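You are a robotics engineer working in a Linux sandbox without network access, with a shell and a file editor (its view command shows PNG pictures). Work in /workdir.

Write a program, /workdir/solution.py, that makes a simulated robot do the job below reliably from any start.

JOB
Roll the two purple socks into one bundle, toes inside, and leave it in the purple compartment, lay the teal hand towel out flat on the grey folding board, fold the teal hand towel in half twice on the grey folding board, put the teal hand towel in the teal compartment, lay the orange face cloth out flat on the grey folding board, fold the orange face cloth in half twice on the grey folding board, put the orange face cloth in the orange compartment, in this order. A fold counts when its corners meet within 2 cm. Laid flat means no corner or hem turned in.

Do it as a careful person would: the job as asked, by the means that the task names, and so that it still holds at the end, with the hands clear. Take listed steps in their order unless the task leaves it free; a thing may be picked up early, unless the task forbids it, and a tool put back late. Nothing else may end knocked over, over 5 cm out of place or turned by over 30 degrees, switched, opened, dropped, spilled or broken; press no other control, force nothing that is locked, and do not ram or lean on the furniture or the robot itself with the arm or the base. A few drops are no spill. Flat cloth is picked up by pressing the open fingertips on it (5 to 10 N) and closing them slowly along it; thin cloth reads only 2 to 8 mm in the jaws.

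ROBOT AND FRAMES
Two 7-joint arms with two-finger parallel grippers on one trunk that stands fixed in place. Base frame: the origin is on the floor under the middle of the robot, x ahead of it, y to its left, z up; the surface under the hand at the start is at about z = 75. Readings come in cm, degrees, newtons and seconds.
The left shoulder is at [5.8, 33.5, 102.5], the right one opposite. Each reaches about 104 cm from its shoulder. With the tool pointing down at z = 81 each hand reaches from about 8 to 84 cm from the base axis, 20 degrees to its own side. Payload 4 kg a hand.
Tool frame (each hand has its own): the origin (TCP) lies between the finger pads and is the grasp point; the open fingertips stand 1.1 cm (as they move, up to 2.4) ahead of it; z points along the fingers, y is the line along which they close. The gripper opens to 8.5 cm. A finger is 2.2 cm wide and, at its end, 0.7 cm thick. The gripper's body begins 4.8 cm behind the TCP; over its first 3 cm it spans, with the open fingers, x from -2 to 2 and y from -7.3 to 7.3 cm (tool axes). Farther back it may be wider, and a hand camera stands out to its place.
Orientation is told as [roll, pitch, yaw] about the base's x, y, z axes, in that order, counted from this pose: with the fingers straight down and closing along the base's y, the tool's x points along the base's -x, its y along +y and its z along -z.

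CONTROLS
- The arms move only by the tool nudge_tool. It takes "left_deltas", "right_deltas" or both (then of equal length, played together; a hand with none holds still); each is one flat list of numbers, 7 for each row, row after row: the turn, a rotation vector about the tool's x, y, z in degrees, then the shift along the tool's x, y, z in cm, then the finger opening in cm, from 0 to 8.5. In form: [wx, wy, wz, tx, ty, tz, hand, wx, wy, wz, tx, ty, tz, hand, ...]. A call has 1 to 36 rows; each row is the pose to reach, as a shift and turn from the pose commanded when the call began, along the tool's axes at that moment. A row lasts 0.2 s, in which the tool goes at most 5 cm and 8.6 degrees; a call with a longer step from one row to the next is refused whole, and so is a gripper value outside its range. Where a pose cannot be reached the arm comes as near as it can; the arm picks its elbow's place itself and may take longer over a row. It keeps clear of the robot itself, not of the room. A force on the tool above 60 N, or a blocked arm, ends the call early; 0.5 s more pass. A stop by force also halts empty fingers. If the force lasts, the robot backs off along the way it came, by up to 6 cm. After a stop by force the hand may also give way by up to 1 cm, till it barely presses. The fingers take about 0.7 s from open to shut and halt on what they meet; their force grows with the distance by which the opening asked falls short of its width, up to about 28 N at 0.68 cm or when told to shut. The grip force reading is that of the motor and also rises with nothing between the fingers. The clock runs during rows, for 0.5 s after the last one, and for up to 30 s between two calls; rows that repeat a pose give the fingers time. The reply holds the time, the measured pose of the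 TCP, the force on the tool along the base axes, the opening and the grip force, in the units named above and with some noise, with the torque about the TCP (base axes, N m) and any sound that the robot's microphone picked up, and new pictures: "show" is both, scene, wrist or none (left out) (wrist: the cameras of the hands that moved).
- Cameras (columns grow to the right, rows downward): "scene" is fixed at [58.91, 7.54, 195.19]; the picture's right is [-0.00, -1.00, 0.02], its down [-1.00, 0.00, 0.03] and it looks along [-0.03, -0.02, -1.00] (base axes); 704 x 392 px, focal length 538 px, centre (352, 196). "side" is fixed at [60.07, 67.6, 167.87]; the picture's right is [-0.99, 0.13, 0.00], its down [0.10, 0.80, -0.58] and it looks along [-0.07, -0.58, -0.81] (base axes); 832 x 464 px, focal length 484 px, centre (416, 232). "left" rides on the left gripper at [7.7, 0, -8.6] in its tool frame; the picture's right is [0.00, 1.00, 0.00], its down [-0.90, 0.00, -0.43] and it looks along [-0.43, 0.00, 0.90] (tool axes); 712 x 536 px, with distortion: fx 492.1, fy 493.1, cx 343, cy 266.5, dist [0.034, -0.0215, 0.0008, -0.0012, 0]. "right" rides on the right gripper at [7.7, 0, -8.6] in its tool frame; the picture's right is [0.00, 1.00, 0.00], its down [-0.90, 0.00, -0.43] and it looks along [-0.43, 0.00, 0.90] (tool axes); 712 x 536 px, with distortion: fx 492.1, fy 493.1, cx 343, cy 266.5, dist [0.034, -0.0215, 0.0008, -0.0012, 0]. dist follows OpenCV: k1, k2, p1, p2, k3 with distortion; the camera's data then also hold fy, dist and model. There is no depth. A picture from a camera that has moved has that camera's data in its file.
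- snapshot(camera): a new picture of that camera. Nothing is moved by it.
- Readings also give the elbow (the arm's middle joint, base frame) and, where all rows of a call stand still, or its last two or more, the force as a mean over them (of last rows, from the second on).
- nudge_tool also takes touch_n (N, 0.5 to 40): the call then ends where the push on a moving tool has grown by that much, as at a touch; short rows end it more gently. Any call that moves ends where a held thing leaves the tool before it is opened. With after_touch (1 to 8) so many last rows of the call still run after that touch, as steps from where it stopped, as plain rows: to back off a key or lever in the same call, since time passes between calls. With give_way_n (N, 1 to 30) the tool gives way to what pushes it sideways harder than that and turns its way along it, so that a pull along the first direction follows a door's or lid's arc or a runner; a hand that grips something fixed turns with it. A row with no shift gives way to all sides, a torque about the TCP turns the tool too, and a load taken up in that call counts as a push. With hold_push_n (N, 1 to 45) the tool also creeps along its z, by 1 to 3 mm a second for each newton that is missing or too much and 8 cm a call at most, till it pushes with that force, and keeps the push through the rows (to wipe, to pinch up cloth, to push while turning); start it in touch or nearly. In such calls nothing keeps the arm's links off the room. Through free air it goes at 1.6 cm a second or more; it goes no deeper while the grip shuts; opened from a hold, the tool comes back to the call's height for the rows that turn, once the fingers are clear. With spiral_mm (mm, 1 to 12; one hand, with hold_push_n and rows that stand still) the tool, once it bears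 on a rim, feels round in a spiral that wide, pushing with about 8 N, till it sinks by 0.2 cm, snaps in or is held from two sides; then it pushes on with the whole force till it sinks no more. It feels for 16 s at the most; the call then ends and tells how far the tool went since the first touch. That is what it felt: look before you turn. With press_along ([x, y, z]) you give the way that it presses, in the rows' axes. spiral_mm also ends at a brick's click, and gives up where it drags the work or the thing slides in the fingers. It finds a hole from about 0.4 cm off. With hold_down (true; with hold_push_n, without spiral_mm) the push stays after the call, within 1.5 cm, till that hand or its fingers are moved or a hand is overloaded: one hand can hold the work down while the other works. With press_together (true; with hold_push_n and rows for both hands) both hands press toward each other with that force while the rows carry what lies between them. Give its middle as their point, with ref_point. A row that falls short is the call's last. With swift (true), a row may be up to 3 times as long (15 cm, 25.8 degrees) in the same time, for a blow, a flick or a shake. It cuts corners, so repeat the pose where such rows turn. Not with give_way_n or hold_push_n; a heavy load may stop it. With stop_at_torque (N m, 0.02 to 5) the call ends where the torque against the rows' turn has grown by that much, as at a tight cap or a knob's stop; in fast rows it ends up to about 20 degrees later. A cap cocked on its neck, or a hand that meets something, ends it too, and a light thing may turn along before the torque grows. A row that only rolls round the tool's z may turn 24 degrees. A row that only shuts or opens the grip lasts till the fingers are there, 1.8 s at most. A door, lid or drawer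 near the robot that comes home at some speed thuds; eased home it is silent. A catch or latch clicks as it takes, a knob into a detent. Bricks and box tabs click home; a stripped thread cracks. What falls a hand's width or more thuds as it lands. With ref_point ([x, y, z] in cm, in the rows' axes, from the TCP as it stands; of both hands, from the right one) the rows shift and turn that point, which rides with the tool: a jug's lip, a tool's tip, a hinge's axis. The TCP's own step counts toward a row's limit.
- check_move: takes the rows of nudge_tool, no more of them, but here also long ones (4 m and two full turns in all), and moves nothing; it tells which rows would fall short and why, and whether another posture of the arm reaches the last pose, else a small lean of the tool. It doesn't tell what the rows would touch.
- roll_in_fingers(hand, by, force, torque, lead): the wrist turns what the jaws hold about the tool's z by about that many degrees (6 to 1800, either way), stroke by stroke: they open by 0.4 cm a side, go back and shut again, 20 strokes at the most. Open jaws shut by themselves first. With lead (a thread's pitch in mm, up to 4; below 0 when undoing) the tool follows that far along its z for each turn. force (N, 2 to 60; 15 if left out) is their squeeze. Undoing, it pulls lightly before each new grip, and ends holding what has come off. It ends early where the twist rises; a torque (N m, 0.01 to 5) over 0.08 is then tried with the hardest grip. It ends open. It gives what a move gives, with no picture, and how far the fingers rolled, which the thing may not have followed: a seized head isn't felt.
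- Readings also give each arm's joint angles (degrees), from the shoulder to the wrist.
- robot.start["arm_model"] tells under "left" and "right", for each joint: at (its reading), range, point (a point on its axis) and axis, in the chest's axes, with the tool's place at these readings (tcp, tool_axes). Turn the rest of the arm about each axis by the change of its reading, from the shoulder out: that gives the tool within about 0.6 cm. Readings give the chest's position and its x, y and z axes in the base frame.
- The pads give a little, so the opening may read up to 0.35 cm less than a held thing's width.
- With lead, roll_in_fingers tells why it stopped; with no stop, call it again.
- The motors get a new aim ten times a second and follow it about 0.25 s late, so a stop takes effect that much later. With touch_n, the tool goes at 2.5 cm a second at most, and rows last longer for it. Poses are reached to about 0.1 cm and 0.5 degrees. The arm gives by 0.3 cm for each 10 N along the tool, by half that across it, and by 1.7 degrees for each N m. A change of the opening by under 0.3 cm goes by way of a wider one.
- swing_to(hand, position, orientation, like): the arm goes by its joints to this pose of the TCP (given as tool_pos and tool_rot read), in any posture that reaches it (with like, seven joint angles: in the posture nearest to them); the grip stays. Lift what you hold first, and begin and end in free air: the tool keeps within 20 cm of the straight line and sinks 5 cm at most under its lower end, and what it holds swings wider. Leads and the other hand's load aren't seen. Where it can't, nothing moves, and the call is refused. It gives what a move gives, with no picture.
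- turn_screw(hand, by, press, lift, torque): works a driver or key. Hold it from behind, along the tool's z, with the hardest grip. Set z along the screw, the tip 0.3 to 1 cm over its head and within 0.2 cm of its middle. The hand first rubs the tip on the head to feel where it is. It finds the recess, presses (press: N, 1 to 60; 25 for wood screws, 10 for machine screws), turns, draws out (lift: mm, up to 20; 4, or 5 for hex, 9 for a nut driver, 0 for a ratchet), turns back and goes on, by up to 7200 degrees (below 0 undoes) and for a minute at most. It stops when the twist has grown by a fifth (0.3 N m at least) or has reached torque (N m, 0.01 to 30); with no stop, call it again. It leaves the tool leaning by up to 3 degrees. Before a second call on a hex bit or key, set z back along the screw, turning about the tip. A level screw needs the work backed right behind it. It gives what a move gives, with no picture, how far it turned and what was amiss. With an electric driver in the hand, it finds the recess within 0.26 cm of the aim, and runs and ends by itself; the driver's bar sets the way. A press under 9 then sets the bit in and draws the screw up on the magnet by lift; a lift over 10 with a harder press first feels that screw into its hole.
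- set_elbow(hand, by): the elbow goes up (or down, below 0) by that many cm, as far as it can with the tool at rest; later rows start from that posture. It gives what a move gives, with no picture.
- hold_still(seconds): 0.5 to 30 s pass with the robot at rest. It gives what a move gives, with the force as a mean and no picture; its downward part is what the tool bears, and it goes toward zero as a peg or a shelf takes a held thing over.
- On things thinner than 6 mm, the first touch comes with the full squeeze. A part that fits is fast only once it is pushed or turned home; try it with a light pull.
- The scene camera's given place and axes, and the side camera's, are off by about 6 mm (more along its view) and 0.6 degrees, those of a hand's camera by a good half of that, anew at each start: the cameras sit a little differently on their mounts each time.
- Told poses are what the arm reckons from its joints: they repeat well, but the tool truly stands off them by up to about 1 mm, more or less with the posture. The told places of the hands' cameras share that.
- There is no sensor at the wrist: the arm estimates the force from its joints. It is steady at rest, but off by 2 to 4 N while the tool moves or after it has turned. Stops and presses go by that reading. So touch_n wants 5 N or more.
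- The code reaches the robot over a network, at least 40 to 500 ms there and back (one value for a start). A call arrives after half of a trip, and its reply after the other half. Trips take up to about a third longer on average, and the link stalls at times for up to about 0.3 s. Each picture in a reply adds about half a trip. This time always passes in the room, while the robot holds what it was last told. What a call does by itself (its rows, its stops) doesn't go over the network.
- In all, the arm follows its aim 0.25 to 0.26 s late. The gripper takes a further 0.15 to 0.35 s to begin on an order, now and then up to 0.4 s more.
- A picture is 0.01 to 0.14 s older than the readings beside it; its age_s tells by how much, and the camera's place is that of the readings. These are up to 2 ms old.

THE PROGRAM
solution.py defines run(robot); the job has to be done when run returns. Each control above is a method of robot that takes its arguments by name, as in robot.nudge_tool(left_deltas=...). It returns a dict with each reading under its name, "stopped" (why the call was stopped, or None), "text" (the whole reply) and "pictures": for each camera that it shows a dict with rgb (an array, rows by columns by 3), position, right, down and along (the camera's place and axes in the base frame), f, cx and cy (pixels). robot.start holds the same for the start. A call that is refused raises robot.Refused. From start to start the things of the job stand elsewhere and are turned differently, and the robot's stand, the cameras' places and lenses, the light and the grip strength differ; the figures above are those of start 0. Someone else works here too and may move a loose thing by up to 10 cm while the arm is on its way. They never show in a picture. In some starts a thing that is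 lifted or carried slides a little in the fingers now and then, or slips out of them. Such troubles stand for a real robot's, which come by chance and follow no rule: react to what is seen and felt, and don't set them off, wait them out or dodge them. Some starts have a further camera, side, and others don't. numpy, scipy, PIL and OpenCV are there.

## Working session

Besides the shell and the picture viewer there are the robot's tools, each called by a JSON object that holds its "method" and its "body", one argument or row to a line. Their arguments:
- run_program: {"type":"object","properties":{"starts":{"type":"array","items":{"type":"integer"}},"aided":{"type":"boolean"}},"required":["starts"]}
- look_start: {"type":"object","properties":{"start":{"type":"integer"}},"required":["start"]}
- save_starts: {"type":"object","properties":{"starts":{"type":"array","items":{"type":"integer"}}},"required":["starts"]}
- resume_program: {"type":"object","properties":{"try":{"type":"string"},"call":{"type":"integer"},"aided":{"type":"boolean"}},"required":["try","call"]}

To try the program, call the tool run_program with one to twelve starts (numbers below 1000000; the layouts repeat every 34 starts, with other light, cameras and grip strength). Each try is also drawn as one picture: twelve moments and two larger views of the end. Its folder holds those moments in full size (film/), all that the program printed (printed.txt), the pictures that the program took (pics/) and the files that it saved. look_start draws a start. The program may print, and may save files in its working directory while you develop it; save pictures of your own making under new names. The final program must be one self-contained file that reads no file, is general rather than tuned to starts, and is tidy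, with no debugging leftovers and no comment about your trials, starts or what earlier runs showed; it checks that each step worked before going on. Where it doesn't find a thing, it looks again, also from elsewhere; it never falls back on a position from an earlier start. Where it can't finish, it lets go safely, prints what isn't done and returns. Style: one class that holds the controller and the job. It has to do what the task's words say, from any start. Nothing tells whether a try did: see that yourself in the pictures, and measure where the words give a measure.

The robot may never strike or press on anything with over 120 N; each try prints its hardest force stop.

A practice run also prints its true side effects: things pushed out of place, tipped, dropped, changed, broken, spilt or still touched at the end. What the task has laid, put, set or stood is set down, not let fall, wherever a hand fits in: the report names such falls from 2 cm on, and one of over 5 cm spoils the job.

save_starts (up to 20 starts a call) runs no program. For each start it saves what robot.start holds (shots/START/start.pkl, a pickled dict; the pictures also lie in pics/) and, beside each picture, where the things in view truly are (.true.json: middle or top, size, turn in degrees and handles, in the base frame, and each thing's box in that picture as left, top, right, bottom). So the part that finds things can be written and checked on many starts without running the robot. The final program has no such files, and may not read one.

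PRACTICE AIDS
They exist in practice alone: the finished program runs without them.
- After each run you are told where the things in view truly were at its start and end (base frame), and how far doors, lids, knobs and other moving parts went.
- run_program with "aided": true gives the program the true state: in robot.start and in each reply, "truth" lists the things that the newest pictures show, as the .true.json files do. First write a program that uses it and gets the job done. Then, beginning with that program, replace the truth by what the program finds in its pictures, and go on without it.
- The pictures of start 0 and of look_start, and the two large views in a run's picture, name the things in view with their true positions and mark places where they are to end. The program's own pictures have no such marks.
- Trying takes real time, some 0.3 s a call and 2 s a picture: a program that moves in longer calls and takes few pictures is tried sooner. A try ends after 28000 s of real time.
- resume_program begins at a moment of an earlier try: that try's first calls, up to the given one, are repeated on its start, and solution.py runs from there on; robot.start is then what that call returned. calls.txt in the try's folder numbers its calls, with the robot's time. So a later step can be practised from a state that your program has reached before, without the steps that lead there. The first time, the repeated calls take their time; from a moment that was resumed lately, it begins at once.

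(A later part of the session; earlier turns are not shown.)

{"method": "run_program", "body": {
  "starts": [91,92,93,94,95,96,97,98,99,102,103,107],
  "aided": true
}}

```text
start 91: the program ran to its end; ended at 936 s after 359 calls; force stops 0; side effects: face cloth is still touched; picture: runs/015_start91/film.png
truly, at the start (base frame, cm): purple compartment top [43.9, -50.0, 75.5], turned -90.0 degrees; purple sock middle [49.7, 1.7, 76.5], its own corners (two of the hem, then the upper outer ends) [[36.5, -12.2, 76.8], [57.6, -2.5, 76.3], [58.6, 19.9, 76.4], [50.5, 19.9, 76.7]], the middle of its top edge [47.6, 0.3, 76.4], 100% lying open; purple sock middle [62.5, -4.3, 76.5], its own corners (two of the hem, then the upper outer ends) [[49.3, -18.2, 76.8], [70.4, -8.5, 76.3], [71.4, 13.9, 76.4], [63.3, 13.9, 76.7]], the middle of its top edge [60.4, -5.7, 76.4], 100% lying open; teal hand towel middle [59.9, 33.2, 77.1], its own corners [[48.1, 42.1, 76.2], [51.3, 24.3, 75.7], [66.2, 24.5, 79.9], [68.2, 42.6, 77.6]], 36% lying open; grey folding board top [53.5, -1.2, 76.2], turned -90.0 degrees; teal compartment top [61.1, -41.5, 75.5], turned -90.0 degrees; orange face cloth middle [41.4, 32.8, 77.0], its own corners [[46.1, 40.8, 81.5], [35.1, 41.7, 76.6], [36.5, 27.5, 80.9], [46.8, 24.2, 75.7]], 44% lying open; orange compartment top [43.9, -34.3, 75.5], turned -90.0 degrees; cream wash tray middle [51.5, 33.2, 76.7], turned -88.0 degrees; grey folding board middle [53.5, -1.2, 75.6], turned -90.0 degrees; wooden linen sorter middle [52.5, -41.5, 76.6], turned -90.0 degrees; folded grey t-shirt middle [42.1, 70.0, 78.1], turned -89.0 degrees; folded grey t-shirt middle [41.6, 69.4, 76.0], turned -91.0 degrees
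truly, at the end (base frame, cm): purple compartment top [43.9, -49.9, 75.5], turned -90.0 degrees; purple sock middle [53.0, 65.6, 78.8], its own corners (two of the hem, then the upper outer ends) [[47.7, 59.8, 76.8], [53.1, 69.0, 75.1], [47.3, 72.5, 79.8], [48.0, 66.7, 81.4]], the middle of its top edge [55.3, 62.3, 78.4], 45% lying open; purple sock middle [42.3, -72.3, 77.7], its own corners (two of the hem, then the upper outer ends) [[31.9, -69.3, 75.4], [46.3, -76.3, 81.8], [45.8, -73.2, 76.4], [42.7, -68.7, 76.8]], the middle of its top edge [45.5, -70.2, 77.7], 39% lying open; teal hand towel middle [59.9, 33.2, 77.1], its own corners [[46.0, 41.1, 76.0], [51.3, 24.3, 75.6], [66.2, 24.5, 79.8], [68.2, 42.6, 77.5]], 37% lying open; grey folding board top [53.5, -1.2, 76.2], turned -90.0 degrees; teal compartment top [61.1, -41.5, 75.5], turned -90.0 degrees; orange face cloth middle [43.7, -2.1, 77.4], its own corners [[36.2, -11.4, 76.5], [35.2, -8.0, 76.5], [52.1, -5.0, 76.5], [41.2, 10.3, 76.3]], 46% lying open; orange compartment top [43.9, -34.2, 75.5], turned -90.0 degrees; grey folding board middle [53.5, -1.2, 75.6], turned -90.0 degrees; cream wash tray middle [51.5, 33.2, 76.7], turned -88.0 degrees; wooden linen sorter middle [52.5, -41.5, 76.6], turned -90.0 degrees

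start 92: the program ran to its end; ended at 927 s after 311 calls; force stops 0; side effects: hand towel is still touched; picture: runs/015_start92/film.png
truly, at the start (base frame, cm): purple compartment top [48.9, -50.0, 75.5], turned -90.0 degrees; purple sock middle [54.7, 1.7, 76.5], its own corners (two of the hem, then the upper outer ends) [[41.5, -12.2, 76.8], [62.6, -2.5, 76.3], [63.6, 19.9, 76.4], [55.5, 19.9, 76.7]], the middle of its top edge [52.6, 0.3, 76.4], 100% lying open; purple sock middle [67.5, -4.3, 76.5], its own corners (two of the hem, then the upper outer ends) [[54.3, -18.2, 76.8], [75.4, -8.5, 76.3], [76.4, 13.9, 76.4], [68.3, 13.9, 76.7]], the middle of its top edge [65.4, -5.7, 76.4], 100% lying open; teal hand towel middle [68.2, 34.8, 77.1], its own corners [[56.6, 44.0, 76.2], [59.2, 26.2, 75.7], [74.1, 25.8, 79.9], [76.7, 43.9, 77.6]], 35% lying open; grey folding board top [58.5, -1.2, 76.2], turned -90.0 degrees; teal compartment top [66.1, -41.5, 75.5], turned -90.0 degrees; orange face cloth middle [49.6, 35.0, 77.0], its own corners [[54.6, 42.8, 81.5], [43.7, 44.1, 76.6], [44.6, 29.9, 80.9], [54.8, 26.2, 75.7]], 45% lying open; orange compartment top [48.9, -34.3, 75.5], turned -90.0 degrees; cream wash tray middle [59.7, 35.1, 76.7], turned -90.0 degrees; grey folding board middle [58.5, -1.2, 75.6], turned -90.0 degrees; wooden linen sorter middle [57.5, -41.5, 76.6], turned -90.0 degrees; folded grey t-shirt middle [47.1, 70.0, 78.1], turned -89.0 degrees; folded grey t-shirt middle [46.6, 69.4, 76.0], turned -91.0 degrees
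truly, at the end (base frame, cm): purple compartment top [48.9, -50.0, 75.5], turned -90.0 degrees; purple sock middle [57.7, 63.8, 78.5], its own corners (two of the hem, then the upper outer ends) [[51.3, 59.2, 75.1], [60.6, 67.4, 75.1], [53.0, 73.4, 80.3], [50.8, 68.4, 80.5]], the middle of its top edge [59.7, 61.6, 75.6], 44% lying open; purple sock middle [45.1, -73.0, 77.4], its own corners (two of the hem, then the upper outer ends) [[34.1, -72.7, 75.0], [43.5, -78.2, 78.8], [51.6, -68.7, 77.7], [46.6, -67.1, 77.1]], the middle of its top edge [46.5, -71.9, 79.6], 45% lying open; teal hand towel middle [49.7, -0.5, 77.9], its own corners [[49.2, -19.7, 77.3], [48.4, -20.2, 78.3], [58.3, 12.5, 77.5], [49.4, 18.7, 77.5]], 37% lying open; grey folding board top [58.5, -1.2, 76.2], turned -90.0 degrees; teal compartment top [66.1, -41.5, 75.5], turned -90.0 degrees; orange face cloth middle [49.9, 34.7, 76.9], its own corners [[57.7, 43.1, 80.7], [43.7, 44.0, 76.5], [44.5, 29.8, 80.8], [56.0, 26.1, 75.6]], 51% lying open; orange compartment top [48.9, -34.3, 75.5], turned -90.0 degrees; grey folding board middle [58.5, -1.2, 75.6], turned -90.0 degrees; cream wash tray middle [59.7, 34.9, 76.7], turned -91.0 degrees; wooden linen sorter middle [57.5, -41.5, 76.6], turned -90.0 degrees

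start 93: the program did not end by itself; ended at 38 s after 16 calls; force stops 0; side effects: the physics blew up; face cloth is still touched; bed sock is still touched; bed sock is still touched; picture: runs/015_start93/film.png
truly, at the start (base frame, cm): purple compartment top [53.9, -50.0, 75.5], turned -90.0 degrees; purple sock middle [59.7, 1.7, 76.5], its own corners (two of the hem, then the upper outer ends) [[46.5, -12.2, 76.8], [67.6, -2.5, 76.3], [68.6, 19.9, 76.4], [60.5, 19.9, 76.7]], the middle of its top edge [57.6, 0.3, 76.4], 100% lying open; purple sock middle [72.5, -4.3, 76.5], its own corners (two of the hem, then the upper outer ends) [[59.3, -18.2, 76.8], [80.4, -8.5, 76.3], [81.4, 13.9, 76.4], [73.3, 13.9, 76.7]], the middle of its top edge [70.4, -5.7, 76.4], 100% lying open; teal hand towel middle [69.9, 33.9, 77.1], its own corners [[58.3, 43.0, 76.2], [61.1, 25.2, 75.7], [76.0, 25.0, 79.9], [78.4, 43.1, 77.6]], 36% lying open; grey folding board top [63.5, -1.2, 76.2], turned -90.0 degrees; teal compartment top [71.1, -41.5, 75.5], turned -90.0 degrees; orange face cloth middle [51.4, 33.9, 77.0], its own corners [[56.3, 41.8, 81.5], [45.4, 43.0, 76.6], [46.3, 28.7, 80.9], [56.6, 25.2, 75.7]], 44% lying open; orange compartment top [53.9, -34.3, 75.5], turned -90.0 degrees; cream wash tray middle [61.5, 34.1, 76.7], turned -90.0 degrees; grey folding board middle [63.5, -1.2, 75.6], turned -90.0 degrees; wooden linen sorter middle [62.5, -41.5, 76.6], turned -90.0 degrees

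start 94: the program ran to its end; ended at 981 s after 339 calls; force stops 0; side effects: none; picture: runs/015_start94/film.png
truly, at the start (base frame, cm): purple compartment top [53.9, -50.0, 75.5], turned -90.0 degrees; purple sock middle [59.7, 1.7, 76.5], its own corners (two of the hem, then the upper outer ends) [[46.5, -12.2, 76.8], [67.6, -2.5, 76.3], [68.6, 19.9, 76.4], [60.5, 19.9, 76.7]], the middle of its top edge [57.6, 0.3, 76.4], 100% lying open; purple sock middle [72.5, -4.3, 76.5], its own corners (two of the hem, then the upper outer ends) [[59.3, -18.2, 76.8], [80.4, -8.5, 76.3], [81.4, 13.9, 76.4], [73.3, 13.9, 76.7]], the middle of its top edge [70.4, -5.7, 76.4], 100% lying open; teal hand towel middle [71.5, 33.2, 77.1], its own corners [[60.6, 43.2, 76.2], [62.0, 25.2, 75.7], [76.8, 23.9, 79.9], [80.7, 41.7, 77.6]], 36% lying open; grey folding board top [63.5, -1.2, 76.2], turned -90.0 degrees; teal compartment top [71.1, -41.5, 75.5], turned -90.0 degrees; orange face cloth middle [53.0, 34.7, 77.0], its own corners [[58.5, 42.2, 81.5], [47.7, 44.2, 76.6], [47.6, 29.9, 80.9], [57.5, 25.6, 75.7]], 45% lying open; orange compartment top [53.9, -34.3, 75.5], turned -90.0 degrees; cream wash tray middle [63.1, 34.1, 76.7], turned -94.0 degrees; grey folding board middle [63.5, -1.2, 75.6], turned -90.0 degrees; wooden linen sorter middle [62.5, -41.5, 76.6], turned -90.0 degrees
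truly, at the end (base frame, cm): purple compartment top [53.9, -49.9, 75.5], turned -90.0 degrees; purple sock middle [62.0, 65.4, 80.0], its own corners (two of the hem, then the upper outer ends) [[62.6, 61.6, 77.5], [63.4, 65.7, 79.2], [59.0, 72.0, 79.6], [57.8, 66.1, 82.3]], the middle of its top edge [60.9, 63.9, 82.6], 33% lying open; purple sock middle [49.8, -72.0, 77.4], its own corners (two of the hem, then the upper outer ends) [[41.6, -67.3, 75.2], [49.7, -80.0, 77.5], [56.4, -67.2, 77.4], [50.9, -67.1, 76.8]], the middle of its top edge [49.6, -74.1, 77.6], 49% lying open; teal hand towel middle [71.1, -42.2, 76.9], its own corners [[65.0, -51.5, 76.1], [65.0, -50.2, 75.9], [65.2, -50.8, 78.2], [65.5, -52.3, 76.7]], 27% lying open; grey folding board top [63.5, -1.2, 76.2], turned -90.0 degrees; teal compartment top [71.1, -41.5, 75.5], turned -90.0 degrees; orange face cloth middle [53.4, 34.6, 76.9], its own corners [[61.5, 42.3, 80.8], [47.7, 44.2, 76.5], [47.6, 29.9, 80.8], [58.3, 25.5, 75.6]], 51% lying open; orange compartment top [53.9, -34.2, 75.5], turned -90.0 degrees; cream wash tray middle [63.1, 34.1, 76.7], turned -94.0 degrees; wooden linen sorter middle [62.5, -41.5, 76.6], turned -90.0 degrees; purple end cap middle [68.0, -69.0, 77.4], turned -90.0 degrees; bristle barrel middle [68.0, -78.0, 81.2], turned -90.0 degrees; folded grey t-shirt middle [52.1, 70.0, 78.1], turned -89.0 degrees; folded grey t-shirt middle [51.6, 69.4, 76.0], turned -91.0 degrees

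start 95: the program ran to its end; ended at 982 s after 330 calls; force stops 0; side effects: none; picture: runs/015_start95/film.png
truly, at the start (base frame, cm): purple compartment top [53.9, -45.0, 75.5], turned -90.0 degrees; purple sock middle [59.7, 6.7, 76.5], its own corners (two of the hem, then the upper outer ends) [[46.5, -7.2, 76.8], [67.6, 2.5, 76.3], [68.6, 24.9, 76.4], [60.5, 24.9, 76.7]], the middle of its top edge [57.6, 5.3, 76.4], 100% lying open; purple sock middle [72.5, 0.7, 76.5], its own corners (two of the hem, then the upper outer ends) [[59.3, -13.2, 76.8], [80.4, -3.5, 76.3], [81.4, 18.9, 76.4], [73.3, 18.9, 76.7]], the middle of its top edge [70.4, -0.7, 76.4], 100% lying open; teal hand towel middle [72.1, 37.2, 77.1], its own corners [[60.4, 46.3, 76.2], [63.3, 28.4, 75.7], [78.2, 28.4, 79.9], [80.5, 46.5, 77.6]], 36% lying open; grey folding board top [63.5, 3.8, 76.2], turned -90.0 degrees; teal compartment top [71.1, -36.5, 75.5], turned -90.0 degrees; orange face cloth middle [53.6, 37.1, 77.0], its own corners [[58.4, 45.0, 81.5], [47.5, 46.2, 76.6], [48.6, 31.9, 80.9], [58.9, 28.4, 75.7]], 44% lying open; orange compartment top [53.9, -29.3, 75.5], turned -90.0 degrees; cream wash tray middle [63.7, 37.4, 76.7], turned -89.0 degrees; grey folding board middle [63.5, 3.8, 75.6], turned -90.0 degrees
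truly, at the end (base frame, cm): purple compartment top [53.8, -45.0, 75.5], turned -90.0 degrees; purple sock middle [60.6, 70.8, 80.5], its own corners (two of the hem, then the upper outer ends) [[56.1, 64.8, 77.5], [64.3, 76.3, 76.9], [53.9, 76.7, 79.8], [54.3, 69.7, 79.6]], the middle of its top edge [64.8, 69.3, 78.2], 44% lying open; purple sock middle [51.8, -66.3, 78.0], its own corners (two of the hem, then the upper outer ends) [[42.6, -62.2, 75.3], [55.0, -71.1, 80.2], [57.1, -63.4, 76.5], [52.6, -60.7, 76.6]], the middle of its top edge [55.1, -65.4, 80.2], 40% lying open; teal hand towel middle [72.1, 37.2, 77.0], its own corners [[58.7, 45.2, 75.8], [63.3, 28.4, 75.6], [78.2, 28.4, 79.8], [80.5, 46.5, 77.5]], 37% lying open; grey folding board top [63.4, 3.8, 76.2], turned -90.0 degrees; teal compartment top [71.0, -36.5, 75.5], turned -90.0 degrees; orange face cloth middle [54.8, 1.6, 76.9], its own corners [[48.6, 13.1, 77.1], [49.6, -11.0, 78.2], [48.2, -9.5, 76.8], [50.1, 14.6, 76.8]], 52% lying open; orange compartment top [53.8, -29.3, 75.5], turned -90.0 degrees; grey folding board middle [63.4, 3.8, 75.6], turned -90.0 degrees; cream wash tray middle [63.7, 37.4, 76.7], turned -89.0 degrees; wooden linen sorter middle [62.4, -36.5, 76.6], turned -90.0 degrees

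start 96: the program ran to its end; ended at 981 s after 339 calls; force stops 0; side effects: hand towel is still touched; picture: runs/015_start96/film.png
truly, at the start (base frame, cm): purple compartment top [48.9, -45.0, 75.5], turned -90.0 degrees; purple sock middle [54.0, 6.8, 76.5], its own corners (two of the hem, then the upper outer ends) [[41.0, -7.3, 76.8], [61.9, 2.8, 76.3], [62.5, 25.2, 76.4], [54.4, 25.0, 76.7]], the middle of its top edge [51.9, 5.4, 76.4], 100% lying open; purple sock middle [66.9, 1.1, 76.5], its own corners (two of the hem, then the upper outer ends) [[53.9, -13.1, 76.8], [74.8, -3.0, 76.3], [75.4, 19.4, 76.4], [67.3, 19.3, 76.7]], the middle of its top edge [64.8, -0.4, 76.4], 100% lying open; teal hand towel middle [66.9, 39.7, 77.1], its own corners [[55.0, 48.4, 76.2], [58.4, 30.6, 75.7], [73.3, 31.0, 79.9], [75.1, 49.1, 77.6]], 36% lying open; grey folding board top [57.8, 4.0, 76.2], turned -89.0 degrees; teal compartment top [66.1, -36.5, 75.5], turned -90.0 degrees; orange face cloth middle [48.4, 39.0, 77.0], its own corners [[53.0, 47.1, 81.5], [42.1, 47.9, 76.6], [43.5, 33.7, 80.9], [53.9, 30.5, 75.7]], 44% lying open; orange compartment top [48.9, -29.3, 75.5], turned -90.0 degrees; cream wash tray middle [58.5, 39.6, 76.7], turned -88.0 degrees; grey folding board middle [57.8, 4.0, 75.6], turned -89.0 degrees; wooden linen sorter middle [57.5, -36.5, 76.6], turned -90.0 degrees
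truly, at the end (base frame, cm): purple compartment top [48.9, -44.9, 75.5], turned -90.0 degrees; purple sock middle [54.4, 70.2, 80.7], its own corners (two of the hem, then the upper outer ends) [[49.8, 65.3, 77.2], [57.3, 75.3, 79.3], [49.6, 77.2, 80.0], [48.3, 71.2, 79.5]], the middle of its top edge [58.0, 68.9, 80.3], 38% lying open; purple sock middle [48.0, -65.8, 77.6], its own corners (two of the hem, then the upper outer ends) [[38.2, -61.4, 75.1], [50.1, -71.6, 81.6], [52.0, -63.4, 76.4], [48.0, -59.9, 76.4]], the middle of its top edge [49.6, -65.9, 79.9], 45% lying open; teal hand towel middle [61.2, 5.1, 103.5], its own corners [[60.0, 20.1, 103.8], [63.4, 25.2, 99.4], [65.4, 1.4, 95.2], [61.1, -17.5, 107.2]], 22% lying open; grey folding board top [57.8, 4.0, 76.2], turned -89.0 degrees; teal compartment top [66.1, -36.5, 75.5], turned -90.0 degrees; orange face cloth middle [48.7, 39.0, 76.9], its own corners [[55.7, 47.4, 80.9], [42.1, 47.9, 76.5], [43.5, 33.7, 80.8], [53.9, 30.5, 75.6]], 50% lying open; orange compartment top [48.9, -29.2, 75.5], turned -90.0 degrees; cream wash tray middle [58.5, 39.6, 76.7], turned -88.0 degrees; grey folding board middle [57.8, 4.0, 75.6], turned -89.0 degrees; wooden linen sorter middle [57.5, -36.5, 76.6], turned -90.0 degrees

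start 97: the program ran to its end; ended at 993 s after 328 calls; force stops 0; side effects: face cloth is still touched; picture: runs/015_start97/film.png
truly, at the start (base frame, cm): purple compartment top [48.9, -50.0, 75.5], turned -90.0 degrees; purple sock middle [54.7, 1.7, 76.5], its own corners (two of the hem, then the upper outer ends) [[41.5, -12.2, 76.8], [62.6, -2.5, 76.3], [63.6, 19.9, 76.4], [55.5, 19.9, 76.7]], the middle of its top edge [52.6, 0.3, 76.4], 100% lying open; purple sock middle [67.5, -4.3, 76.5], its own corners (two of the hem, then the upper outer ends) [[54.3, -18.2, 76.8], [75.4, -8.5, 76.3], [76.4, 13.9, 76.4], [68.3, 13.9, 76.7]], the middle of its top edge [65.4, -5.7, 76.4], 100% lying open; teal hand towel middle [65.5, 33.2, 77.1], its own corners [[53.8, 42.2, 76.2], [56.7, 24.3, 75.7], [71.6, 24.3, 79.9], [73.9, 42.5, 77.6]], 36% lying open; grey folding board top [58.5, -1.2, 76.2], turned -90.0 degrees; teal compartment top [66.1, -41.5, 75.5], turned -90.0 degrees; orange face cloth middle [46.9, 33.0, 77.0], its own corners [[51.7, 40.9, 81.5], [40.8, 42.0, 76.6], [42.0, 27.7, 80.9], [52.3, 24.3, 75.7]], 45% lying open; orange compartment top [48.9, -34.3, 75.5], turned -90.0 degrees; cream wash tray middle [57.0, 33.3, 76.7], turned -89.0 degrees; grey folding board middle [58.5, -1.2, 75.6], turned -90.0 degrees; wooden linen sorter middle [57.5, -41.5, 76.6], turned -90.0 degrees
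truly, at the end (base frame, cm): purple compartment top [48.9, -49.9, 75.5], turned -90.0 degrees; purple sock middle [56.8, 64.9, 79.9], its own corners (two of the hem, then the upper outer ends) [[53.8, 59.4, 76.2], [58.8, 67.3, 75.1], [53.1, 72.0, 79.5], [52.1, 64.8, 79.5]], the middle of its top edge [58.5, 63.1, 81.2], 37% lying open; purple sock middle [45.4, -72.0, 77.5], its own corners (two of the hem, then the upper outer ends) [[34.5, -68.5, 75.0], [47.1, -77.3, 79.7], [51.9, -68.2, 77.1], [46.7, -67.5, 76.7]], the middle of its top edge [47.2, -70.5, 79.9], 45% lying open; teal hand towel middle [65.4, 33.1, 77.1], its own corners [[52.4, 41.3, 75.7], [56.7, 24.3, 75.6], [71.6, 24.3, 79.9], [73.9, 42.4, 77.5]], 37% lying open; grey folding board top [58.5, -1.2, 76.2], turned -90.0 degrees; teal compartment top [66.1, -41.5, 75.5], turned -90.0 degrees; orange face cloth middle [46.0, -0.3, 78.1], its own corners [[42.2, -14.0, 77.8], [51.1, 8.1, 77.1], [46.6, 4.3, 78.4], [44.2, -12.6, 76.5]], 29% lying open; orange compartment top [48.9, -34.2, 75.5], turned -90.0 degrees; grey folding board middle [58.5, -1.2, 75.6], turned -90.0 degrees; cream wash tray middle [57.0, 33.3, 76.7], turned -89.0 degrees; wooden linen sorter middle [57.5, -41.5, 76.6], turned -90.0 degrees

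start 98: the program ran to its end; ended at 1089 s after 376 calls; force stops 0; side effects: hand towel is still touched; picture: runs/015_start98/film.png
truly, at the start (base frame, cm): purple compartment top [48.9, -50.0, 75.5], turned -90.0 degrees; purple sock middle [54.7, 1.7, 76.5], its own corners (two of the hem, then the upper outer ends) [[41.5, -12.2, 76.8], [62.6, -2.5, 76.3], [63.6, 19.9, 76.4], [55.5, 19.9, 76.7]], the middle of its top edge [52.6, 0.3, 76.4], 100% lying open; purple sock middle [67.5, -4.3, 76.5], its own corners (two of the hem, then the upper outer ends) [[54.3, -18.2, 76.8], [75.4, -8.5, 76.3], [76.4, 13.9, 76.4], [68.3, 13.9, 76.7]], the middle of its top edge [65.4, -5.7, 76.4], 100% lying open; teal hand towel middle [67.1, 34.4, 77.1], its own corners [[55.6, 43.6, 76.2], [58.2, 25.8, 75.7], [73.1, 25.5, 79.9], [75.7, 43.6, 77.6]], 36% lying open; grey folding board top [58.5, -1.2, 76.2], turned -90.0 degrees; teal compartment top [66.1, -41.5, 75.5], turned -90.0 degrees; orange face cloth middle [48.6, 34.6, 77.0], its own corners [[53.5, 42.4, 81.5], [42.6, 43.7, 76.6], [43.5, 29.4, 80.9], [53.8, 25.8, 75.7]], 44% lying open; orange compartment top [48.9, -34.3, 75.5], turned -90.0 degrees; cream wash tray middle [58.7, 34.7, 76.7], turned -90.0 degrees; grey folding board middle [58.5, -1.2, 75.6], turned -90.0 degrees; wooden linen sorter middle [57.5, -41.5, 76.6], turned -90.0 degrees
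truly, at the end (base frame, cm): purple compartment top [48.9, -49.9, 75.5], turned -90.0 degrees; purple sock middle [57.5, 66.1, 78.9], its own corners (two of the hem, then the upper outer ends) [[53.8, 59.5, 76.1], [58.2, 69.9, 76.6], [51.4, 71.7, 80.0], [53.0, 66.0, 81.2]], the middle of its top edge [59.8, 63.5, 78.9], 43% lying open; purple sock middle [46.1, -72.4, 77.9], its own corners (two of the hem, then the upper outer ends) [[37.4, -73.6, 75.3], [43.5, -75.5, 81.6], [51.3, -69.7, 77.5], [46.2, -68.2, 76.6]], the middle of its top edge [48.5, -70.6, 78.5], 37% lying open; teal hand towel middle [50.3, -0.4, 76.9], its own corners [[56.6, 20.8, 76.5], [53.5, 18.7, 76.4], [50.8, -21.1, 76.8], [59.0, -18.9, 76.8]], 60% lying open; grey folding board top [58.5, -1.2, 76.2], turned -90.0 degrees; teal compartment top [66.1, -41.5, 75.5], turned -90.0 degrees; orange face cloth middle [49.2, 34.4, 76.8], its own corners [[57.9, 43.4, 79.9], [42.6, 43.7, 76.5], [43.6, 29.3, 80.8], [59.6, 25.9, 78.0]], 52% lying open; orange compartment top [48.9, -34.2, 75.5], turned -90.0 degrees; cream wash tray middle [58.7, 34.7, 76.7], turned -90.0 degrees; grey folding board middle [58.5, -1.2, 75.6], turned -90.0 degrees; wooden linen sorter middle [57.5, -41.5, 76.6], turned -90.0 degrees

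start 99: the program ran to its end; ended at 953 s after 345 calls; force stops 0; side effects: none; picture: runs/015_start99/film.png
truly, at the start (base frame, cm): purple compartment top [48.9, -50.0, 75.5], turned -90.0 degrees; purple sock middle [54.7, 1.7, 76.5], its own corners (two of the hem, then the upper outer ends) [[41.5, -12.2, 76.8], [62.6, -2.5, 76.3], [63.6, 19.9, 76.4], [55.5, 19.9, 76.7]], the middle of its top edge [52.6, 0.3, 76.4], 100% lying open; purple sock middle [67.5, -4.3, 76.5], its own corners (two of the hem, then the upper outer ends) [[54.3, -18.2, 76.8], [75.4, -8.5, 76.3], [76.4, 13.9, 76.4], [68.3, 13.9, 76.7]], the middle of its top edge [65.4, -5.7, 76.4], 100% lying open; teal hand towel middle [64.8, 34.6, 77.1], its own corners [[52.7, 43.1, 76.2], [56.4, 25.4, 75.7], [71.3, 26.1, 79.9], [72.7, 44.3, 77.6]], 36% lying open; grey folding board top [58.5, -1.2, 76.2], turned -90.0 degrees; teal compartment top [66.1, -41.5, 75.5], turned -90.0 degrees; orange face cloth middle [46.3, 33.6, 77.0], its own corners [[50.7, 41.8, 81.5], [39.7, 42.3, 76.6], [41.6, 28.1, 80.9], [52.0, 25.2, 75.7]], 44% lying open; orange compartment top [48.9, -34.3, 75.5], turned -90.0 degrees; cream wash tray middle [56.3, 34.4, 76.7], turned -87.0 degrees; grey folding board middle [58.5, -1.2, 75.6], turned -90.0 degrees; wooden linen sorter middle [57.5, -41.5, 76.6], turned -90.0 degrees
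truly, at the end (base frame, cm): purple compartment top [48.9, -49.9, 75.5], turned -90.0 degrees; purple sock middle [56.2, 64.5, 79.4], its own corners (two of the hem, then the upper outer ends) [[53.8, 59.5, 75.1], [58.9, 70.4, 79.0], [50.5, 71.4, 79.7], [50.4, 64.7, 80.3]], the middle of its top edge [57.4, 61.9, 80.6], 41% lying open; purple sock middle [46.5, -71.7, 77.9], its own corners (two of the hem, then the upper outer ends) [[36.8, -68.2, 75.4], [50.8, -76.6, 79.8], [51.7, -67.9, 76.4], [46.2, -67.0, 76.5]], the middle of its top edge [48.7, -72.0, 80.5], 39% lying open; teal hand towel middle [67.1, -42.3, 77.3], its own corners [[58.2, -51.7, 76.5], [61.6, -53.9, 75.9], [63.4, -52.8, 75.9], [65.3, -37.4, 75.9]], 30% lying open; grey folding board top [58.6, -1.2, 76.2], turned -90.0 degrees; teal compartment top [66.1, -41.5, 75.5], turned -90.0 degrees; orange face cloth middle [46.6, 33.6, 76.9], its own corners [[53.7, 41.7, 80.6], [39.8, 42.3, 76.5], [41.5, 28.1, 80.8], [52.0, 25.1, 75.6]], 49% lying open; orange compartment top [48.9, -34.2, 75.5], turned -90.0 degrees; cream wash tray middle [56.3, 34.3, 76.7], turned -87.0 degrees; purple end cap middle [63.0, -69.0, 77.4], turned -90.0 degrees; wooden linen sorter middle [57.5, -41.5, 76.6], turned -90.0 degrees; folded grey t-shirt middle [47.1, 70.0, 78.1], turned -89.0 degrees; folded grey t-shirt middle [46.6, 69.4, 76.0], turned -91.0 degrees

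start 102: the program ran to its end; ended at 882 s after 321 calls; force stops 0; side effects: none; picture: runs/015_start102/film.png
truly, at the start (base frame, cm): purple compartment top [58.9, -45.0, 75.5], turned -90.0 degrees; purple sock middle [64.7, 6.7, 76.5], its own corners (two of the hem, then the upper outer ends) [[51.5, -7.2, 76.8], [72.6, 2.5, 76.3], [73.6, 24.9, 76.4], [65.5, 24.9, 76.7]], the middle of its top edge [62.6, 5.3, 76.4], 100% lying open; purple sock middle [77.5, 0.7, 76.5], its own corners (two of the hem, then the upper outer ends) [[64.3, -13.2, 76.8], [85.4, -3.5, 76.3], [86.4, 18.9, 76.4], [78.3, 18.9, 76.7]], the middle of its top edge [75.4, -0.7, 76.4], 100% lying open; teal hand towel middle [74.8, 38.5, 77.1], its own corners [[63.5, 48.0, 76.2], [65.6, 30.1, 75.7], [80.4, 29.3, 79.9], [83.6, 47.3, 77.6]], 36% lying open; grey folding board top [68.5, 3.8, 76.2], turned -90.0 degrees; teal compartment top [76.1, -36.5, 75.5], turned -90.0 degrees; orange face cloth middle [56.2, 39.2, 77.0], its own corners [[61.4, 46.9, 81.5], [50.6, 48.5, 76.6], [51.0, 34.2, 80.9], [61.1, 30.3, 75.7]], 44% lying open; orange compartment top [58.9, -29.3, 75.5], turned -90.0 degrees; cream wash tray middle [66.3, 39.0, 76.7], turned -92.0 degrees; grey folding board middle [68.5, 3.8, 75.6], turned -90.0 degrees; wooden linen sorter middle [67.5, -36.5, 76.6], turned -90.0 degrees; folded grey t-shirt middle [57.1, 75.0, 78.1], turned -89.0 degrees; folded grey t-shirt middle [56.6, 74.4, 76.0], turned -91.0 degrees; yellow t-shirt middle [32.7, 71.0, 77.2], its own corners (two of the hem, then the upper outer ends) [[27.6, 68.7, 75.3], [33.1, 71.6, 75.2], [35.9, 64.8, 75.1], [28.3, 82.5, 75.1]], the middle of its top edge [37.2,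 74.5, 75.2], 22% lying open
truly, at the end (base frame, cm): purple compartment top [58.9, -44.9, 75.5], turned -90.0 degrees; purple sock middle [68.0, 69.9, 79.5], its own corners (two of the hem, then the upper outer ends) [[66.4, 65.7, 76.0], [68.3, 71.8, 76.0], [64.3, 78.2, 79.5], [62.6, 72.4, 81.7]], the middle of its top edge [68.7, 67.4, 82.6], 40% lying open; purple sock middle [55.3, -67.8, 77.6], its own corners (two of the hem, then the upper outer ends) [[44.1, -66.1, 73.8], [57.0, -70.3, 84.6], [60.4, -62.8, 77.8], [54.5, -62.7, 77.0]], the middle of its top edge [56.4, -66.3, 76.8], 44% lying open; teal hand towel middle [74.7, 38.4, 77.1], its own corners [[61.6, 46.9, 75.8], [65.6, 30.1, 75.6], [80.4, 29.3, 79.9], [83.6, 47.3, 77.5]], 37% lying open; grey folding board top [68.5, 3.8, 76.2], turned -90.0 degrees; teal compartment top [76.1, -36.5, 75.5], turned -90.0 degrees; orange face cloth middle [58.2, -29.0, 76.9], its own corners [[52.3, -34.4, 77.3], [53.1, -33.7, 75.9], [52.5, -34.9, 75.9], [52.8, -35.0, 76.5]], 27% lying open; orange compartment top [58.9, -29.2, 75.5], turned -90.0 degrees; cream wash tray middle [66.3, 39.0, 76.7], turned -92.0 degrees; wooden linen sorter middle [67.5, -36.5, 76.6], turned -90.0 degrees; air diffuser middle [60.0, -64.0, 76.9], turned -90.0 degrees; folded grey t-shirt middle [57.1, 75.0, 78.1], turned -89.0 degrees; purple end cap middle [73.0, -64.0, 77.4], turned -90.0 degrees; folded grey t-shirt middle [56.6, 74.4, 76.0], turned -91.0 degrees

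start 103: the program ran to its end; ended at 1015 s after 369 calls; force stops 0; side effects: none; picture: runs/015_start103/film.png
truly, at the start (base frame, cm): purple compartment top [58.9, -50.0, 75.5], turned -90.0 degrees; purple sock middle [64.7, 1.7, 76.5], its own corners (two of the hem, then the upper outer ends) [[51.5, -12.2, 76.8], [72.6, -2.5, 76.3], [73.6, 19.9, 76.4], [65.5, 19.9, 76.7]], the middle of its top edge [62.6, 0.3, 76.4], 100% lying open; purple sock middle [77.5, -4.3, 76.5], its own corners (two of the hem, then the upper outer ends) [[64.3, -18.2, 76.8], [85.4, -8.5, 76.3], [86.4, 13.9, 76.4], [78.3, 13.9, 76.7]], the middle of its top edge [75.4, -5.7, 76.4], 100% lying open; teal hand towel middle [74.4, 32.9, 77.1], its own corners [[62.9, 42.2, 76.2], [65.4, 24.3, 75.7], [80.3, 23.9, 79.9], [83.0, 41.9, 77.6]], 36% lying open; grey folding board top [68.5, -1.2, 76.2], turned -90.0 degrees; teal compartment top [76.1, -41.5, 75.5], turned -90.0 degrees; orange face cloth middle [55.8, 33.3, 77.0], its own corners [[60.9, 41.0, 81.5], [50.0, 42.4, 76.6], [50.7, 28.1, 80.9], [60.9, 24.4, 75.7]], 44% lying open; orange compartment top [58.9, -34.3, 75.5], turned -90.0 degrees; grey folding board middle [68.5, -1.2, 75.6], turned -90.0 degrees; cream wash tray middle [65.9, 33.3, 76.7], turned -91.0 degrees; wooden linen sorter middle [67.5, -41.5, 76.6], turned -90.0 degrees
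truly, at the end (base frame, cm): purple compartment top [58.9, -50.0, 75.5], turned -90.0 degrees; purple sock middle [68.0, 64.2, 78.7], its own corners (two of the hem, then the upper outer ends) [[65.0, 59.6, 76.6], [68.8, 68.6, 76.8], [67.6, 71.8, 81.1], [65.2, 66.4, 82.4]], the middle of its top edge [67.6, 61.5, 79.6], 39% lying open; purple sock middle [56.0, -71.5, 78.0], its own corners (two of the hem, then the upper outer ends) [[51.0, -66.6, 75.1], [59.9, -76.6, 76.7], [60.7, -66.6, 76.4], [56.9, -65.0, 76.5]], the middle of its top edge [56.1, -74.6, 79.2], 38% lying open; teal hand towel middle [58.4, -0.7, 76.9], its own corners [[52.0, -21.4, 77.3], [51.9, -20.7, 76.8], [53.1, 19.1, 76.5], [52.8, 18.2, 78.2]], 53% lying open; grey folding board top [68.5, -1.2, 76.2], turned -90.0 degrees; teal compartment top [76.1, -41.5, 75.5], turned -90.0 degrees; orange face cloth middle [56.1, 33.0, 76.9], its own corners [[63.6, 40.8, 80.8], [50.0, 42.3, 76.5], [50.6, 28.0, 80.8], [61.0, 24.2, 75.6]], 50% lying open; orange compartment top [58.9, -34.3, 75.5], turned -90.0 degrees; cream wash tray middle [65.9, 33.0, 76.7], turned -91.0 degrees; grey folding board middle [68.5, -1.2, 75.6], turned -90.0 degrees; wooden linen sorter middle [67.5, -41.5, 76.6], turned -90.0 degrees; air diffuser middle [60.0, -69.0, 76.9], turned -90.0 degrees; purple end cap middle [73.0, -69.0, 77.4], turned -90.0 degrees

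start 107: the program ran to its end; ended at 1003 s after 371 calls; force stops 0; side effects: face cloth is still touched; picture: runs/015_start107/film.png
truly, at the start (base frame, cm): purple compartment top [58.9, -50.0, 75.5], turned -90.0 degrees; purple sock middle [64.7, 1.7, 76.5], its own corners (two of the hem, then the upper outer ends) [[51.5, -12.2, 76.8], [72.6, -2.5, 76.3], [73.6, 19.9, 76.4], [65.5, 19.9, 76.7]], the middle of its top edge [62.6, 0.3, 76.4], 100% lying open; purple sock middle [77.5, -4.3, 76.5], its own corners (two of the hem, then the upper outer ends) [[64.3, -18.2, 76.8], [85.4, -8.5, 76.3], [86.4, 13.9, 76.4], [78.3, 13.9, 76.7]], the middle of its top edge [75.4, -5.7, 76.4], 100% lying open; teal hand towel middle [77.0, 32.6, 77.1], its own corners [[66.2, 42.7, 76.2], [67.4, 24.6, 75.7], [82.3, 23.2, 79.9], [86.3, 41.0, 77.6]], 36% lying open; grey folding board top [68.5, -1.2, 76.2], turned -90.0 degrees; teal compartment top [76.1, -41.5, 75.5], turned -90.0 degrees; orange face cloth middle [58.5, 34.2, 77.0], its own corners [[64.1, 41.6, 81.5], [53.3, 43.8, 76.6], [53.1, 29.5, 80.9], [63.0, 25.0, 75.7]], 44% lying open; orange compartment top [58.9, -34.3, 75.5], turned -90.0 degrees; cream wash tray middle [68.6, 33.5, 76.7], turned -95.0 degrees; grey folding board middle [68.5, -1.2, 75.6], turned -90.0 degrees
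truly, at the end (base frame, cm): purple compartment top [58.9, -49.9, 75.5], turned -90.0 degrees; purple sock middle [68.0, 65.3, 78.8], its own corners (two of the hem, then the upper outer ends) [[65.2, 59.7, 76.6], [68.7, 68.7, 76.9], [66.6, 73.4, 80.2], [65.6, 67.8, 82.6]], the middle of its top edge [67.4, 64.1, 80.7], 38% lying open; purple sock middle [56.8, -70.8, 77.7], its own corners (two of the hem, then the upper outer ends) [[46.9, -66.0, 75.4], [62.5, -76.7, 81.3], [58.3, -67.6, 76.7], [52.7, -69.6, 76.5]], the middle of its top edge [58.7, -69.6, 79.9], 41% lying open; teal hand towel middle [76.9, 32.5, 77.1], its own corners [[64.5, 41.8, 75.7], [67.4, 24.6, 75.6], [82.2, 23.2, 79.8], [86.2, 41.0, 77.5]], 37% lying open; grey folding board top [68.5, -1.2, 76.2], turned -90.0 degrees; teal compartment top [76.1, -41.5, 75.5], turned -90.0 degrees; orange face cloth middle [56.6, -0.3, 77.0], its own corners [[51.3, -11.5, 78.8], [54.4, 10.6, 77.5], [53.2, 12.5, 76.5], [49.5, -11.8, 76.6]], 50% lying open; orange compartment top [58.9, -34.2, 75.5], turned -90.0 degrees; grey folding board middle [68.5, -1.2, 75.6], turned -90.0 degrees; cream wash tray middle [68.6, 33.5, 76.7], turned -95.0 degrees; wooden linen sorter middle [67.5, -41.5, 76.6], turned -90.0 degrees
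```

```bash
cd /workdir/runs; tail -5 015_start93/log.txt | cut -c1-220; for d in 015_start*; do echo $d $(grep -c FLAT $d/log.txt) flats $(grep -c "pair" $d/log.txt) spreads $(grep -c "PINCH FAILED" $d/log.txt) failed $(grep -c MOVED $d/log.txt) moved; done; cd ../dev; python3 ana13.py 015
```

```text
[ 34.7   52 #14]  . nudge swift 9 l [-0.1  9.9  9.2] F [ 1  3 -1] o5.52 j 2,63,-56,57,49,79,131 9 r [  7.1 -10.1   9.1] F [1 1 2] o5.56 j 6,70,-53,36,49,87,145
[ 36.1   57 #15]  . nudge  4 l [-0.1 10.1  2.4] F [-1  2  2] o5.52 j 2,68,-55,61,53,73,129 4 r [  7.  -10.    2.5] F [1 0 5] o5.56 j 5,73,-51,40,50,79,143
[ 37.7   88 #16]  . nudge hold_push_n,show 13 l [-127.9  -34.7  107.7] F [  397634464334  5884924360039 -1774538174402] o6.72 j 0,12,-9,11,9,13,23 13 r [-180.5  -38.2  107.7] F [4 6 4] o6.72 j 0,13,-9,7,9,14,25
[ 37.7   88 #16]    ! stopped in row 1: the simulation cannot go on; the commanded pose is now the measured one
[ 37.7   88 #16] PINCH FAILED
015_start102 3 flats 32 spreads 1 failed 0 moved
015_start103 4 flats 35 spreads 0 failed 0 moved
015_start107 4 flats 36 spreads 1 failed 1 moved
015_start91 3 flats 51 spreads 0 failed 0 moved
015_start92 3 flats 39 spreads 0 failed 0 moved
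015_start93 0 flats 0 spreads 1 failed 0 moved
015_start94 3 flats 38 spreads 0 failed 0 moved
015_start95 4 flats 39 spreads 1 failed 0 moved
015_start96 3 flats 45 spreads 1 failed 0 moved
015_start97 4 flats 33 spreads 0 failed 0 moved
015_start98 5 flats 33 spreads 0 failed 0 moved
015_start99 3 flats 36 spreads 2 failed 1 moved
02o008 l o0.46 0.46 | (-4.9,-2.3) e(-3.8,-0.8) | (-2.6,-1.3) e(-1.2,-1.1) | (-1.8,-1.2) e(-0.6,-1.1)
02o008 r o0.49 0.49 | (-0.8,-1.5) e(-1.2,-1.6) | (-0.3,-0.9) e(-0.8,-1.0) | ( 0.1,-0.8) e(-0.4,-1.0)
02o052 l o0.27 0.27 | (-4.6,-1.9) e(-3.7,-0.8) | (-1.0,-0.6) e(-1.5,-0.9) | (-0.2,-0.5) e(-0.6,-0.9)
02o052 r o0.23 0.23 | (-2.0,-1.3) e(-1.9,-1.3) | (-1.5,-0.9) e(-1.1,-1.1) | (-0.4,-0.7) e(-0.0,-1.1)
02o086 l o0.42 0.42 | ( 0.3,-0.9) e( 0.1,-0.7) | ( 0.3,-0.9) e( 0.1,-0.7)
02o086 r o0.42 0.42 | (-1.1,-0.3) e(-0.7,-0.6) | (-0.3,-0.5) e(-0.1,-0.9)
03t008 l o0.37 0.37 | ( 0.8,-1.0) e( 1.0,-1.0) | ( 0.8,-1.0) e( 0.8,-0.9) | ( 0.2,-1.2) e( 0.2,-1.2)
03t008 r o0.48 0.48 | ( 1.0,-1.0) e( 1.1,-0.8) | ( 1.0,-0.8) e( 0.8,-0.8) | ( 1.0,-0.9) e( 1.0,-0.9)
03t047 l o0.30 0.30 | (-2.2,-1.1) e(-2.2,-1.3) | (-1.1,-0.8) e(-1.0,-0.9) | (-0.9,-0.8) e(-0.4,-0.8) | (-1.2,-1.3) e(-0.8,-1.3)
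03t047 r o0.30 0.30 | (-5.5, 0.6) e(-4.6, 0.3) | (-2.3,-0.3) e(-1.7,-0.6) | (-1.5,-0.4) e(-1.0,-0.6) | (-0.5,-0.8) e(-0.3,-0.9)
03t079 l o0.37 0.37 | ( 0.9,-1.1) e( 0.9,-1.1) | (-0.0,-1.2) e(-0.1,-1.1)
03t079 r o0.44 0.44 | (-0.1,-0.7) e( 0.3,-0.7) | (-0.1,-0.7) e( 0.3,-0.8)
03t109 l o0.44 0.44 | ( 0.0,-1.7) e( 0.6,-1.5) | (-0.3,-0.9) e(-0.0,-0.9)
03t109 r o0.22 0.22 | ( 0.0,-0.9) e(-0.2,-1.0) | ( 0.1,-0.7) e(-0.1,-0.7)
07o009 l o0.40 0.40 | (-1.4,-0.9) e(-1.3,-1.1) | (-0.5,-0.5) e(-0.3,-0.8)
07o009 r o0.45 0.45 | (-0.2,-0.6) e(-0.2,-1.0) | (-0.3,-0.4) e(-0.3,-0.8)
07o040 l o0.45 0.45 | (-0.3,-1.5) e(-0.1,-1.2) | (-0.3,-1.3) e(-0.2,-1.2)
07o040 r o0.35 0.35 | (-1.0,-0.3) e(-1.1,-0.5) | (-0.0,-1.0) e(-0.2,-1.1)
07o074 l o0.24 0.24 | (-1.3,-0.9) e(-1.1,-0.8) | (-0.4,-0.7) e(-0.4,-0.7)
07o074 r o0.35 0.35 | (-0.8,-0.5) e(-0.7,-0.9) | (-0.6,-0.4) e(-0.6,-0.8)
07o115 no first [(0.4, 0.29), (0.4, 0.29)]
91o011 l o0.23 0.23 | (-0.4,-1.3) e(-0.3,-1.6)
91o011 r o0.32 0.32 | (-0.2,-1.0) e( 0.1,-1.3)
91o055 l o0.49 0.49 | ( 0.2,-0.5) e( 0.2,-0.1) | ( 0.1,-1.0) e( 0.0,-0.9)
91o055 r o0.35 0.35 | ( 0.5, 0.0) e( 0.3, 0.2) | ( 0.4,-0.7) e( 0.1,-0.8)
92t011 l o0.30 0.30 | (-0.5,-1.4) e(-0.7,-1.2) | (-0.2,-1.3) e(-0.4,-1.1)
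92t011 r o0.34 0.34 | (-0.2,-0.3) e(-0.5,-0.3) | ( 0.4,-0.9) e( 0.0,-0.7)
92t048 l o0.57 0.57 | (-0.9,-1.1) e(-0.5,-1.0)
92t048 r o0.19 0.19 | ( 0.8,-0.9) e( 0.6,-0.9)
94t013 l o0.43 0.43 | (-1.9,-1.3) e(-2.4,-1.2) | ( 0.6,-0.4) e(-0.0,-0.5)
94t013 r o0.48 0.43 | (-0.2,-0.6) e( 0.7,-0.8) | (-0.4,-0.3) e( 0.4,-0.5)
94t047 l o0.48 0.48 | (-0.8,-1.4) e( 0.1,-1.5)
94t047 r o0.40 0.43 | ( 0.4,-0.7) e( 0.5,-0.7)
94t078 l o0.36 0.36 | ( 0.3,-1.6) e( 0.2,-1.6) | ( 0.6,-2.0) e( 1.0,-1.9) | (-0.2,-0.9) e( 0.0,-0.9)
94t078 r o0.32 0.32 | ( 0.1,-0.6) e( 2.1, 0.8) | (-1.3,-1.3) e(-0.8,-0.5) | (-0.2,-1.1) e( 0.2,-0.4)
95o010 l o0.23 0.23 | (-1.4,-1.4) e(-1.2,-1.3) | (-0.4,-0.7) e(-0.2,-0.8)
95o010 r o0.44 0.44 | (-0.7,-1.3) e(-0.4,-1.5) | (-0.6,-0.7) e(-0.4,-0.8)
95o043 l o0.23 0.23 | (-2.0,-1.0) e(-1.5,-0.9) | (-0.1,-0.3) e(-0.1,-0.7) | (-1.2,-1.9) e(-1.3,-2.2) | ( 0.3,-0.0) e( 0.0,-0.7) | (-1.0,-2.3) e(-1.5,-2.6)
95o043 r o0.23 0.23 | (-2.4, 0.3) e(-2.7, 0.6) | (-0.3,-0.2) e(-0.9, 0.0) | ( 1.1,-1.7) e( 0.9,-1.1) | ( 0.3, 0.6) e( 0.3, 0.7) | ( 0.3,-1.6) e( 0.2,-1.0)
95o063 l o0.23 0.23 | (-0.6,-0.9) e(-0.9,-0.7) | (-0.4,-0.7) e(-0.3,-0.7)
95o063 r o0.21 0.21 | ( 0.2,-0.8) e( 0.1,-0.7) | ( 0.2,-0.8) e( 0.1,-0.7)
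95o095 l o0.29 0.29 | (-1.4,-1.6) e(-0.8,-1.6)
95o095 r o0.44 0.44 | ( 1.5,-1.5) e( 1.5,-1.5)
96t011 l o0.25 0.25 | ( 0.8,-1.0) e( 1.0,-0.9) | (-0.3,-1.1) e(-0.1,-0.9)
96t011 r o0.40 0.40 | (-0.3,-0.7) e(-0.2,-0.6) | (-0.4,-0.7) e(-0.2,-0.7)
96t050 l o0.36 0.36 | (-1.9,-1.4) e(-1.9,-1.7) | (-1.2,-1.0) e(-0.7,-1.4) | (-0.8,-0.5) e(-0.0,-0.9)
96t050 r o0.32 0.32 | ( 0.5,-1.3) e( 0.6,-1.5) | ( 0.3,-1.1) e( 0.2,-1.0) | ( 0.4,-0.9) e(-0.1,-0.6)
97o008 l o0.24 0.24 | ( 0.0,-1.2) e(-0.3,-1.2) | ( 0.0,-1.2) e(-0.2,-1.1)
97o008 r o0.41 0.41 | ( 1.1,-1.0) e( 0.9,-1.3) | ( 0.5,-0.6) e( 0.5,-0.9)
97o047 l o0.24 0.24 | (-1.1,-1.1) e(-0.9,-1.1) | (-0.0,-0.5) e(-0.0,-0.7)
97o047 r o0.24 0.24 | (-0.1,-1.0) e(-0.3,-1.1) | (-0.2,-0.8) e(-0.4,-0.8)
97o077 l o0.24 0.24 | (-0.7,-1.2) e(-0.8,-1.1) | ( 0.5,-0.7) e( 0.3,-0.8)
97o077 r o0.51 0.51 | (-0.1,-0.7) e( 0.5,-1.1) | (-0.2,-0.6) e( 0.3,-1.1)
98t009 l o0.25 0.25 | ( 0.5,-1.1) e( 0.6,-1.2)
98t009 r o0.50 0.50 | ( 0.4,-0.8) e( 0.3,-0.8)
98t040 l o0.58 0.58 | (-0.5,-0.7) e(-0.2,-1.1)
98t040 r o0.25 0.25 | ( 0.5,-0.4) e( 0.5,-0.5)
98t071 l o0.25 0.25 | (-0.1,-0.8) e(-0.1,-0.9)
98t071 r o0.47 0.47 | ( 0.5,-0.7) e( 0.3,-0.6)
98t101 l o0.25 0.25 | ( 0.7,-1.2) e( 1.0,-1.2) | (-0.3,-1.0) e(-0.0,-1.1)
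98t101 r o0.25 0.25 | ( 0.3,-0.4) e(-0.4,-0.7) | ( 0.3,-0.4) e(-0.4,-0.7)
99t009 l o0.29 0.29 | ( 0.2,-1.7) e(-0.1,-1.7) | ( 0.6,-1.0) e( 0.8,-0.9) | (-0.1,-1.2) e( 0.0,-1.1)
99t009 r o0.58 0.58 | ( 0.2,-0.8) e( 0.0,-0.7) | ( 0.2,-0.8) e( 0.0,-0.8) | ( 0.2,-0.8) e( 0.0,-0.8)
99t039 l o0.25 0.25 | (-0.5,-1.3) e(-0.6,-1.2)
99t039 r o0.29 0.29 | ( 0.7,-1.5) e( 0.5,-1.4)
99t088 l o0.25 0.25 | ( 0.4,-1.2) e( 0.5,-1.2) | ( 0.4,-1.2) e( 0.5,-1.2) | ( 0.5,-1.2) e( 0.5,-1.2) | ( 0.6,-1.2) e( 0.6,-1.3) | ( 0.6,-1.2) e( 0.6,-1.3)
99t088 r o0.43 0.43 | ( 1.6,-1.2) e( 1.6,-0.7) | ( 1.1,-1.0) e( 1.0,-0.9) | ( 1.1,-0.8) e( 1.0,-0.8) | ( 1.1,-0.8) e( 1.1,-0.8) | ( 1.0,-0.5) e( 1.1,-0.6)
0 0 15 [-1.13 -1.18] [0.89 0.33]
0 1 15 [-0.23 -0.81] [0.74 0.53]
1 0 18 [-0.04 -1.19] [0.95 0.23]
1 1 18 [ 0.34 -0.71] [0.48 0.33]
0 0 15 [-0.35 -0.89] [0.48 0.37]
0 1 15 [-0.16 -0.71] [0.38 0.23]
1 0 18 [-0.25 -1.11] [0.52 0.26]
1 1 18 [ 0.37 -0.76] [0.51 0.22]
```

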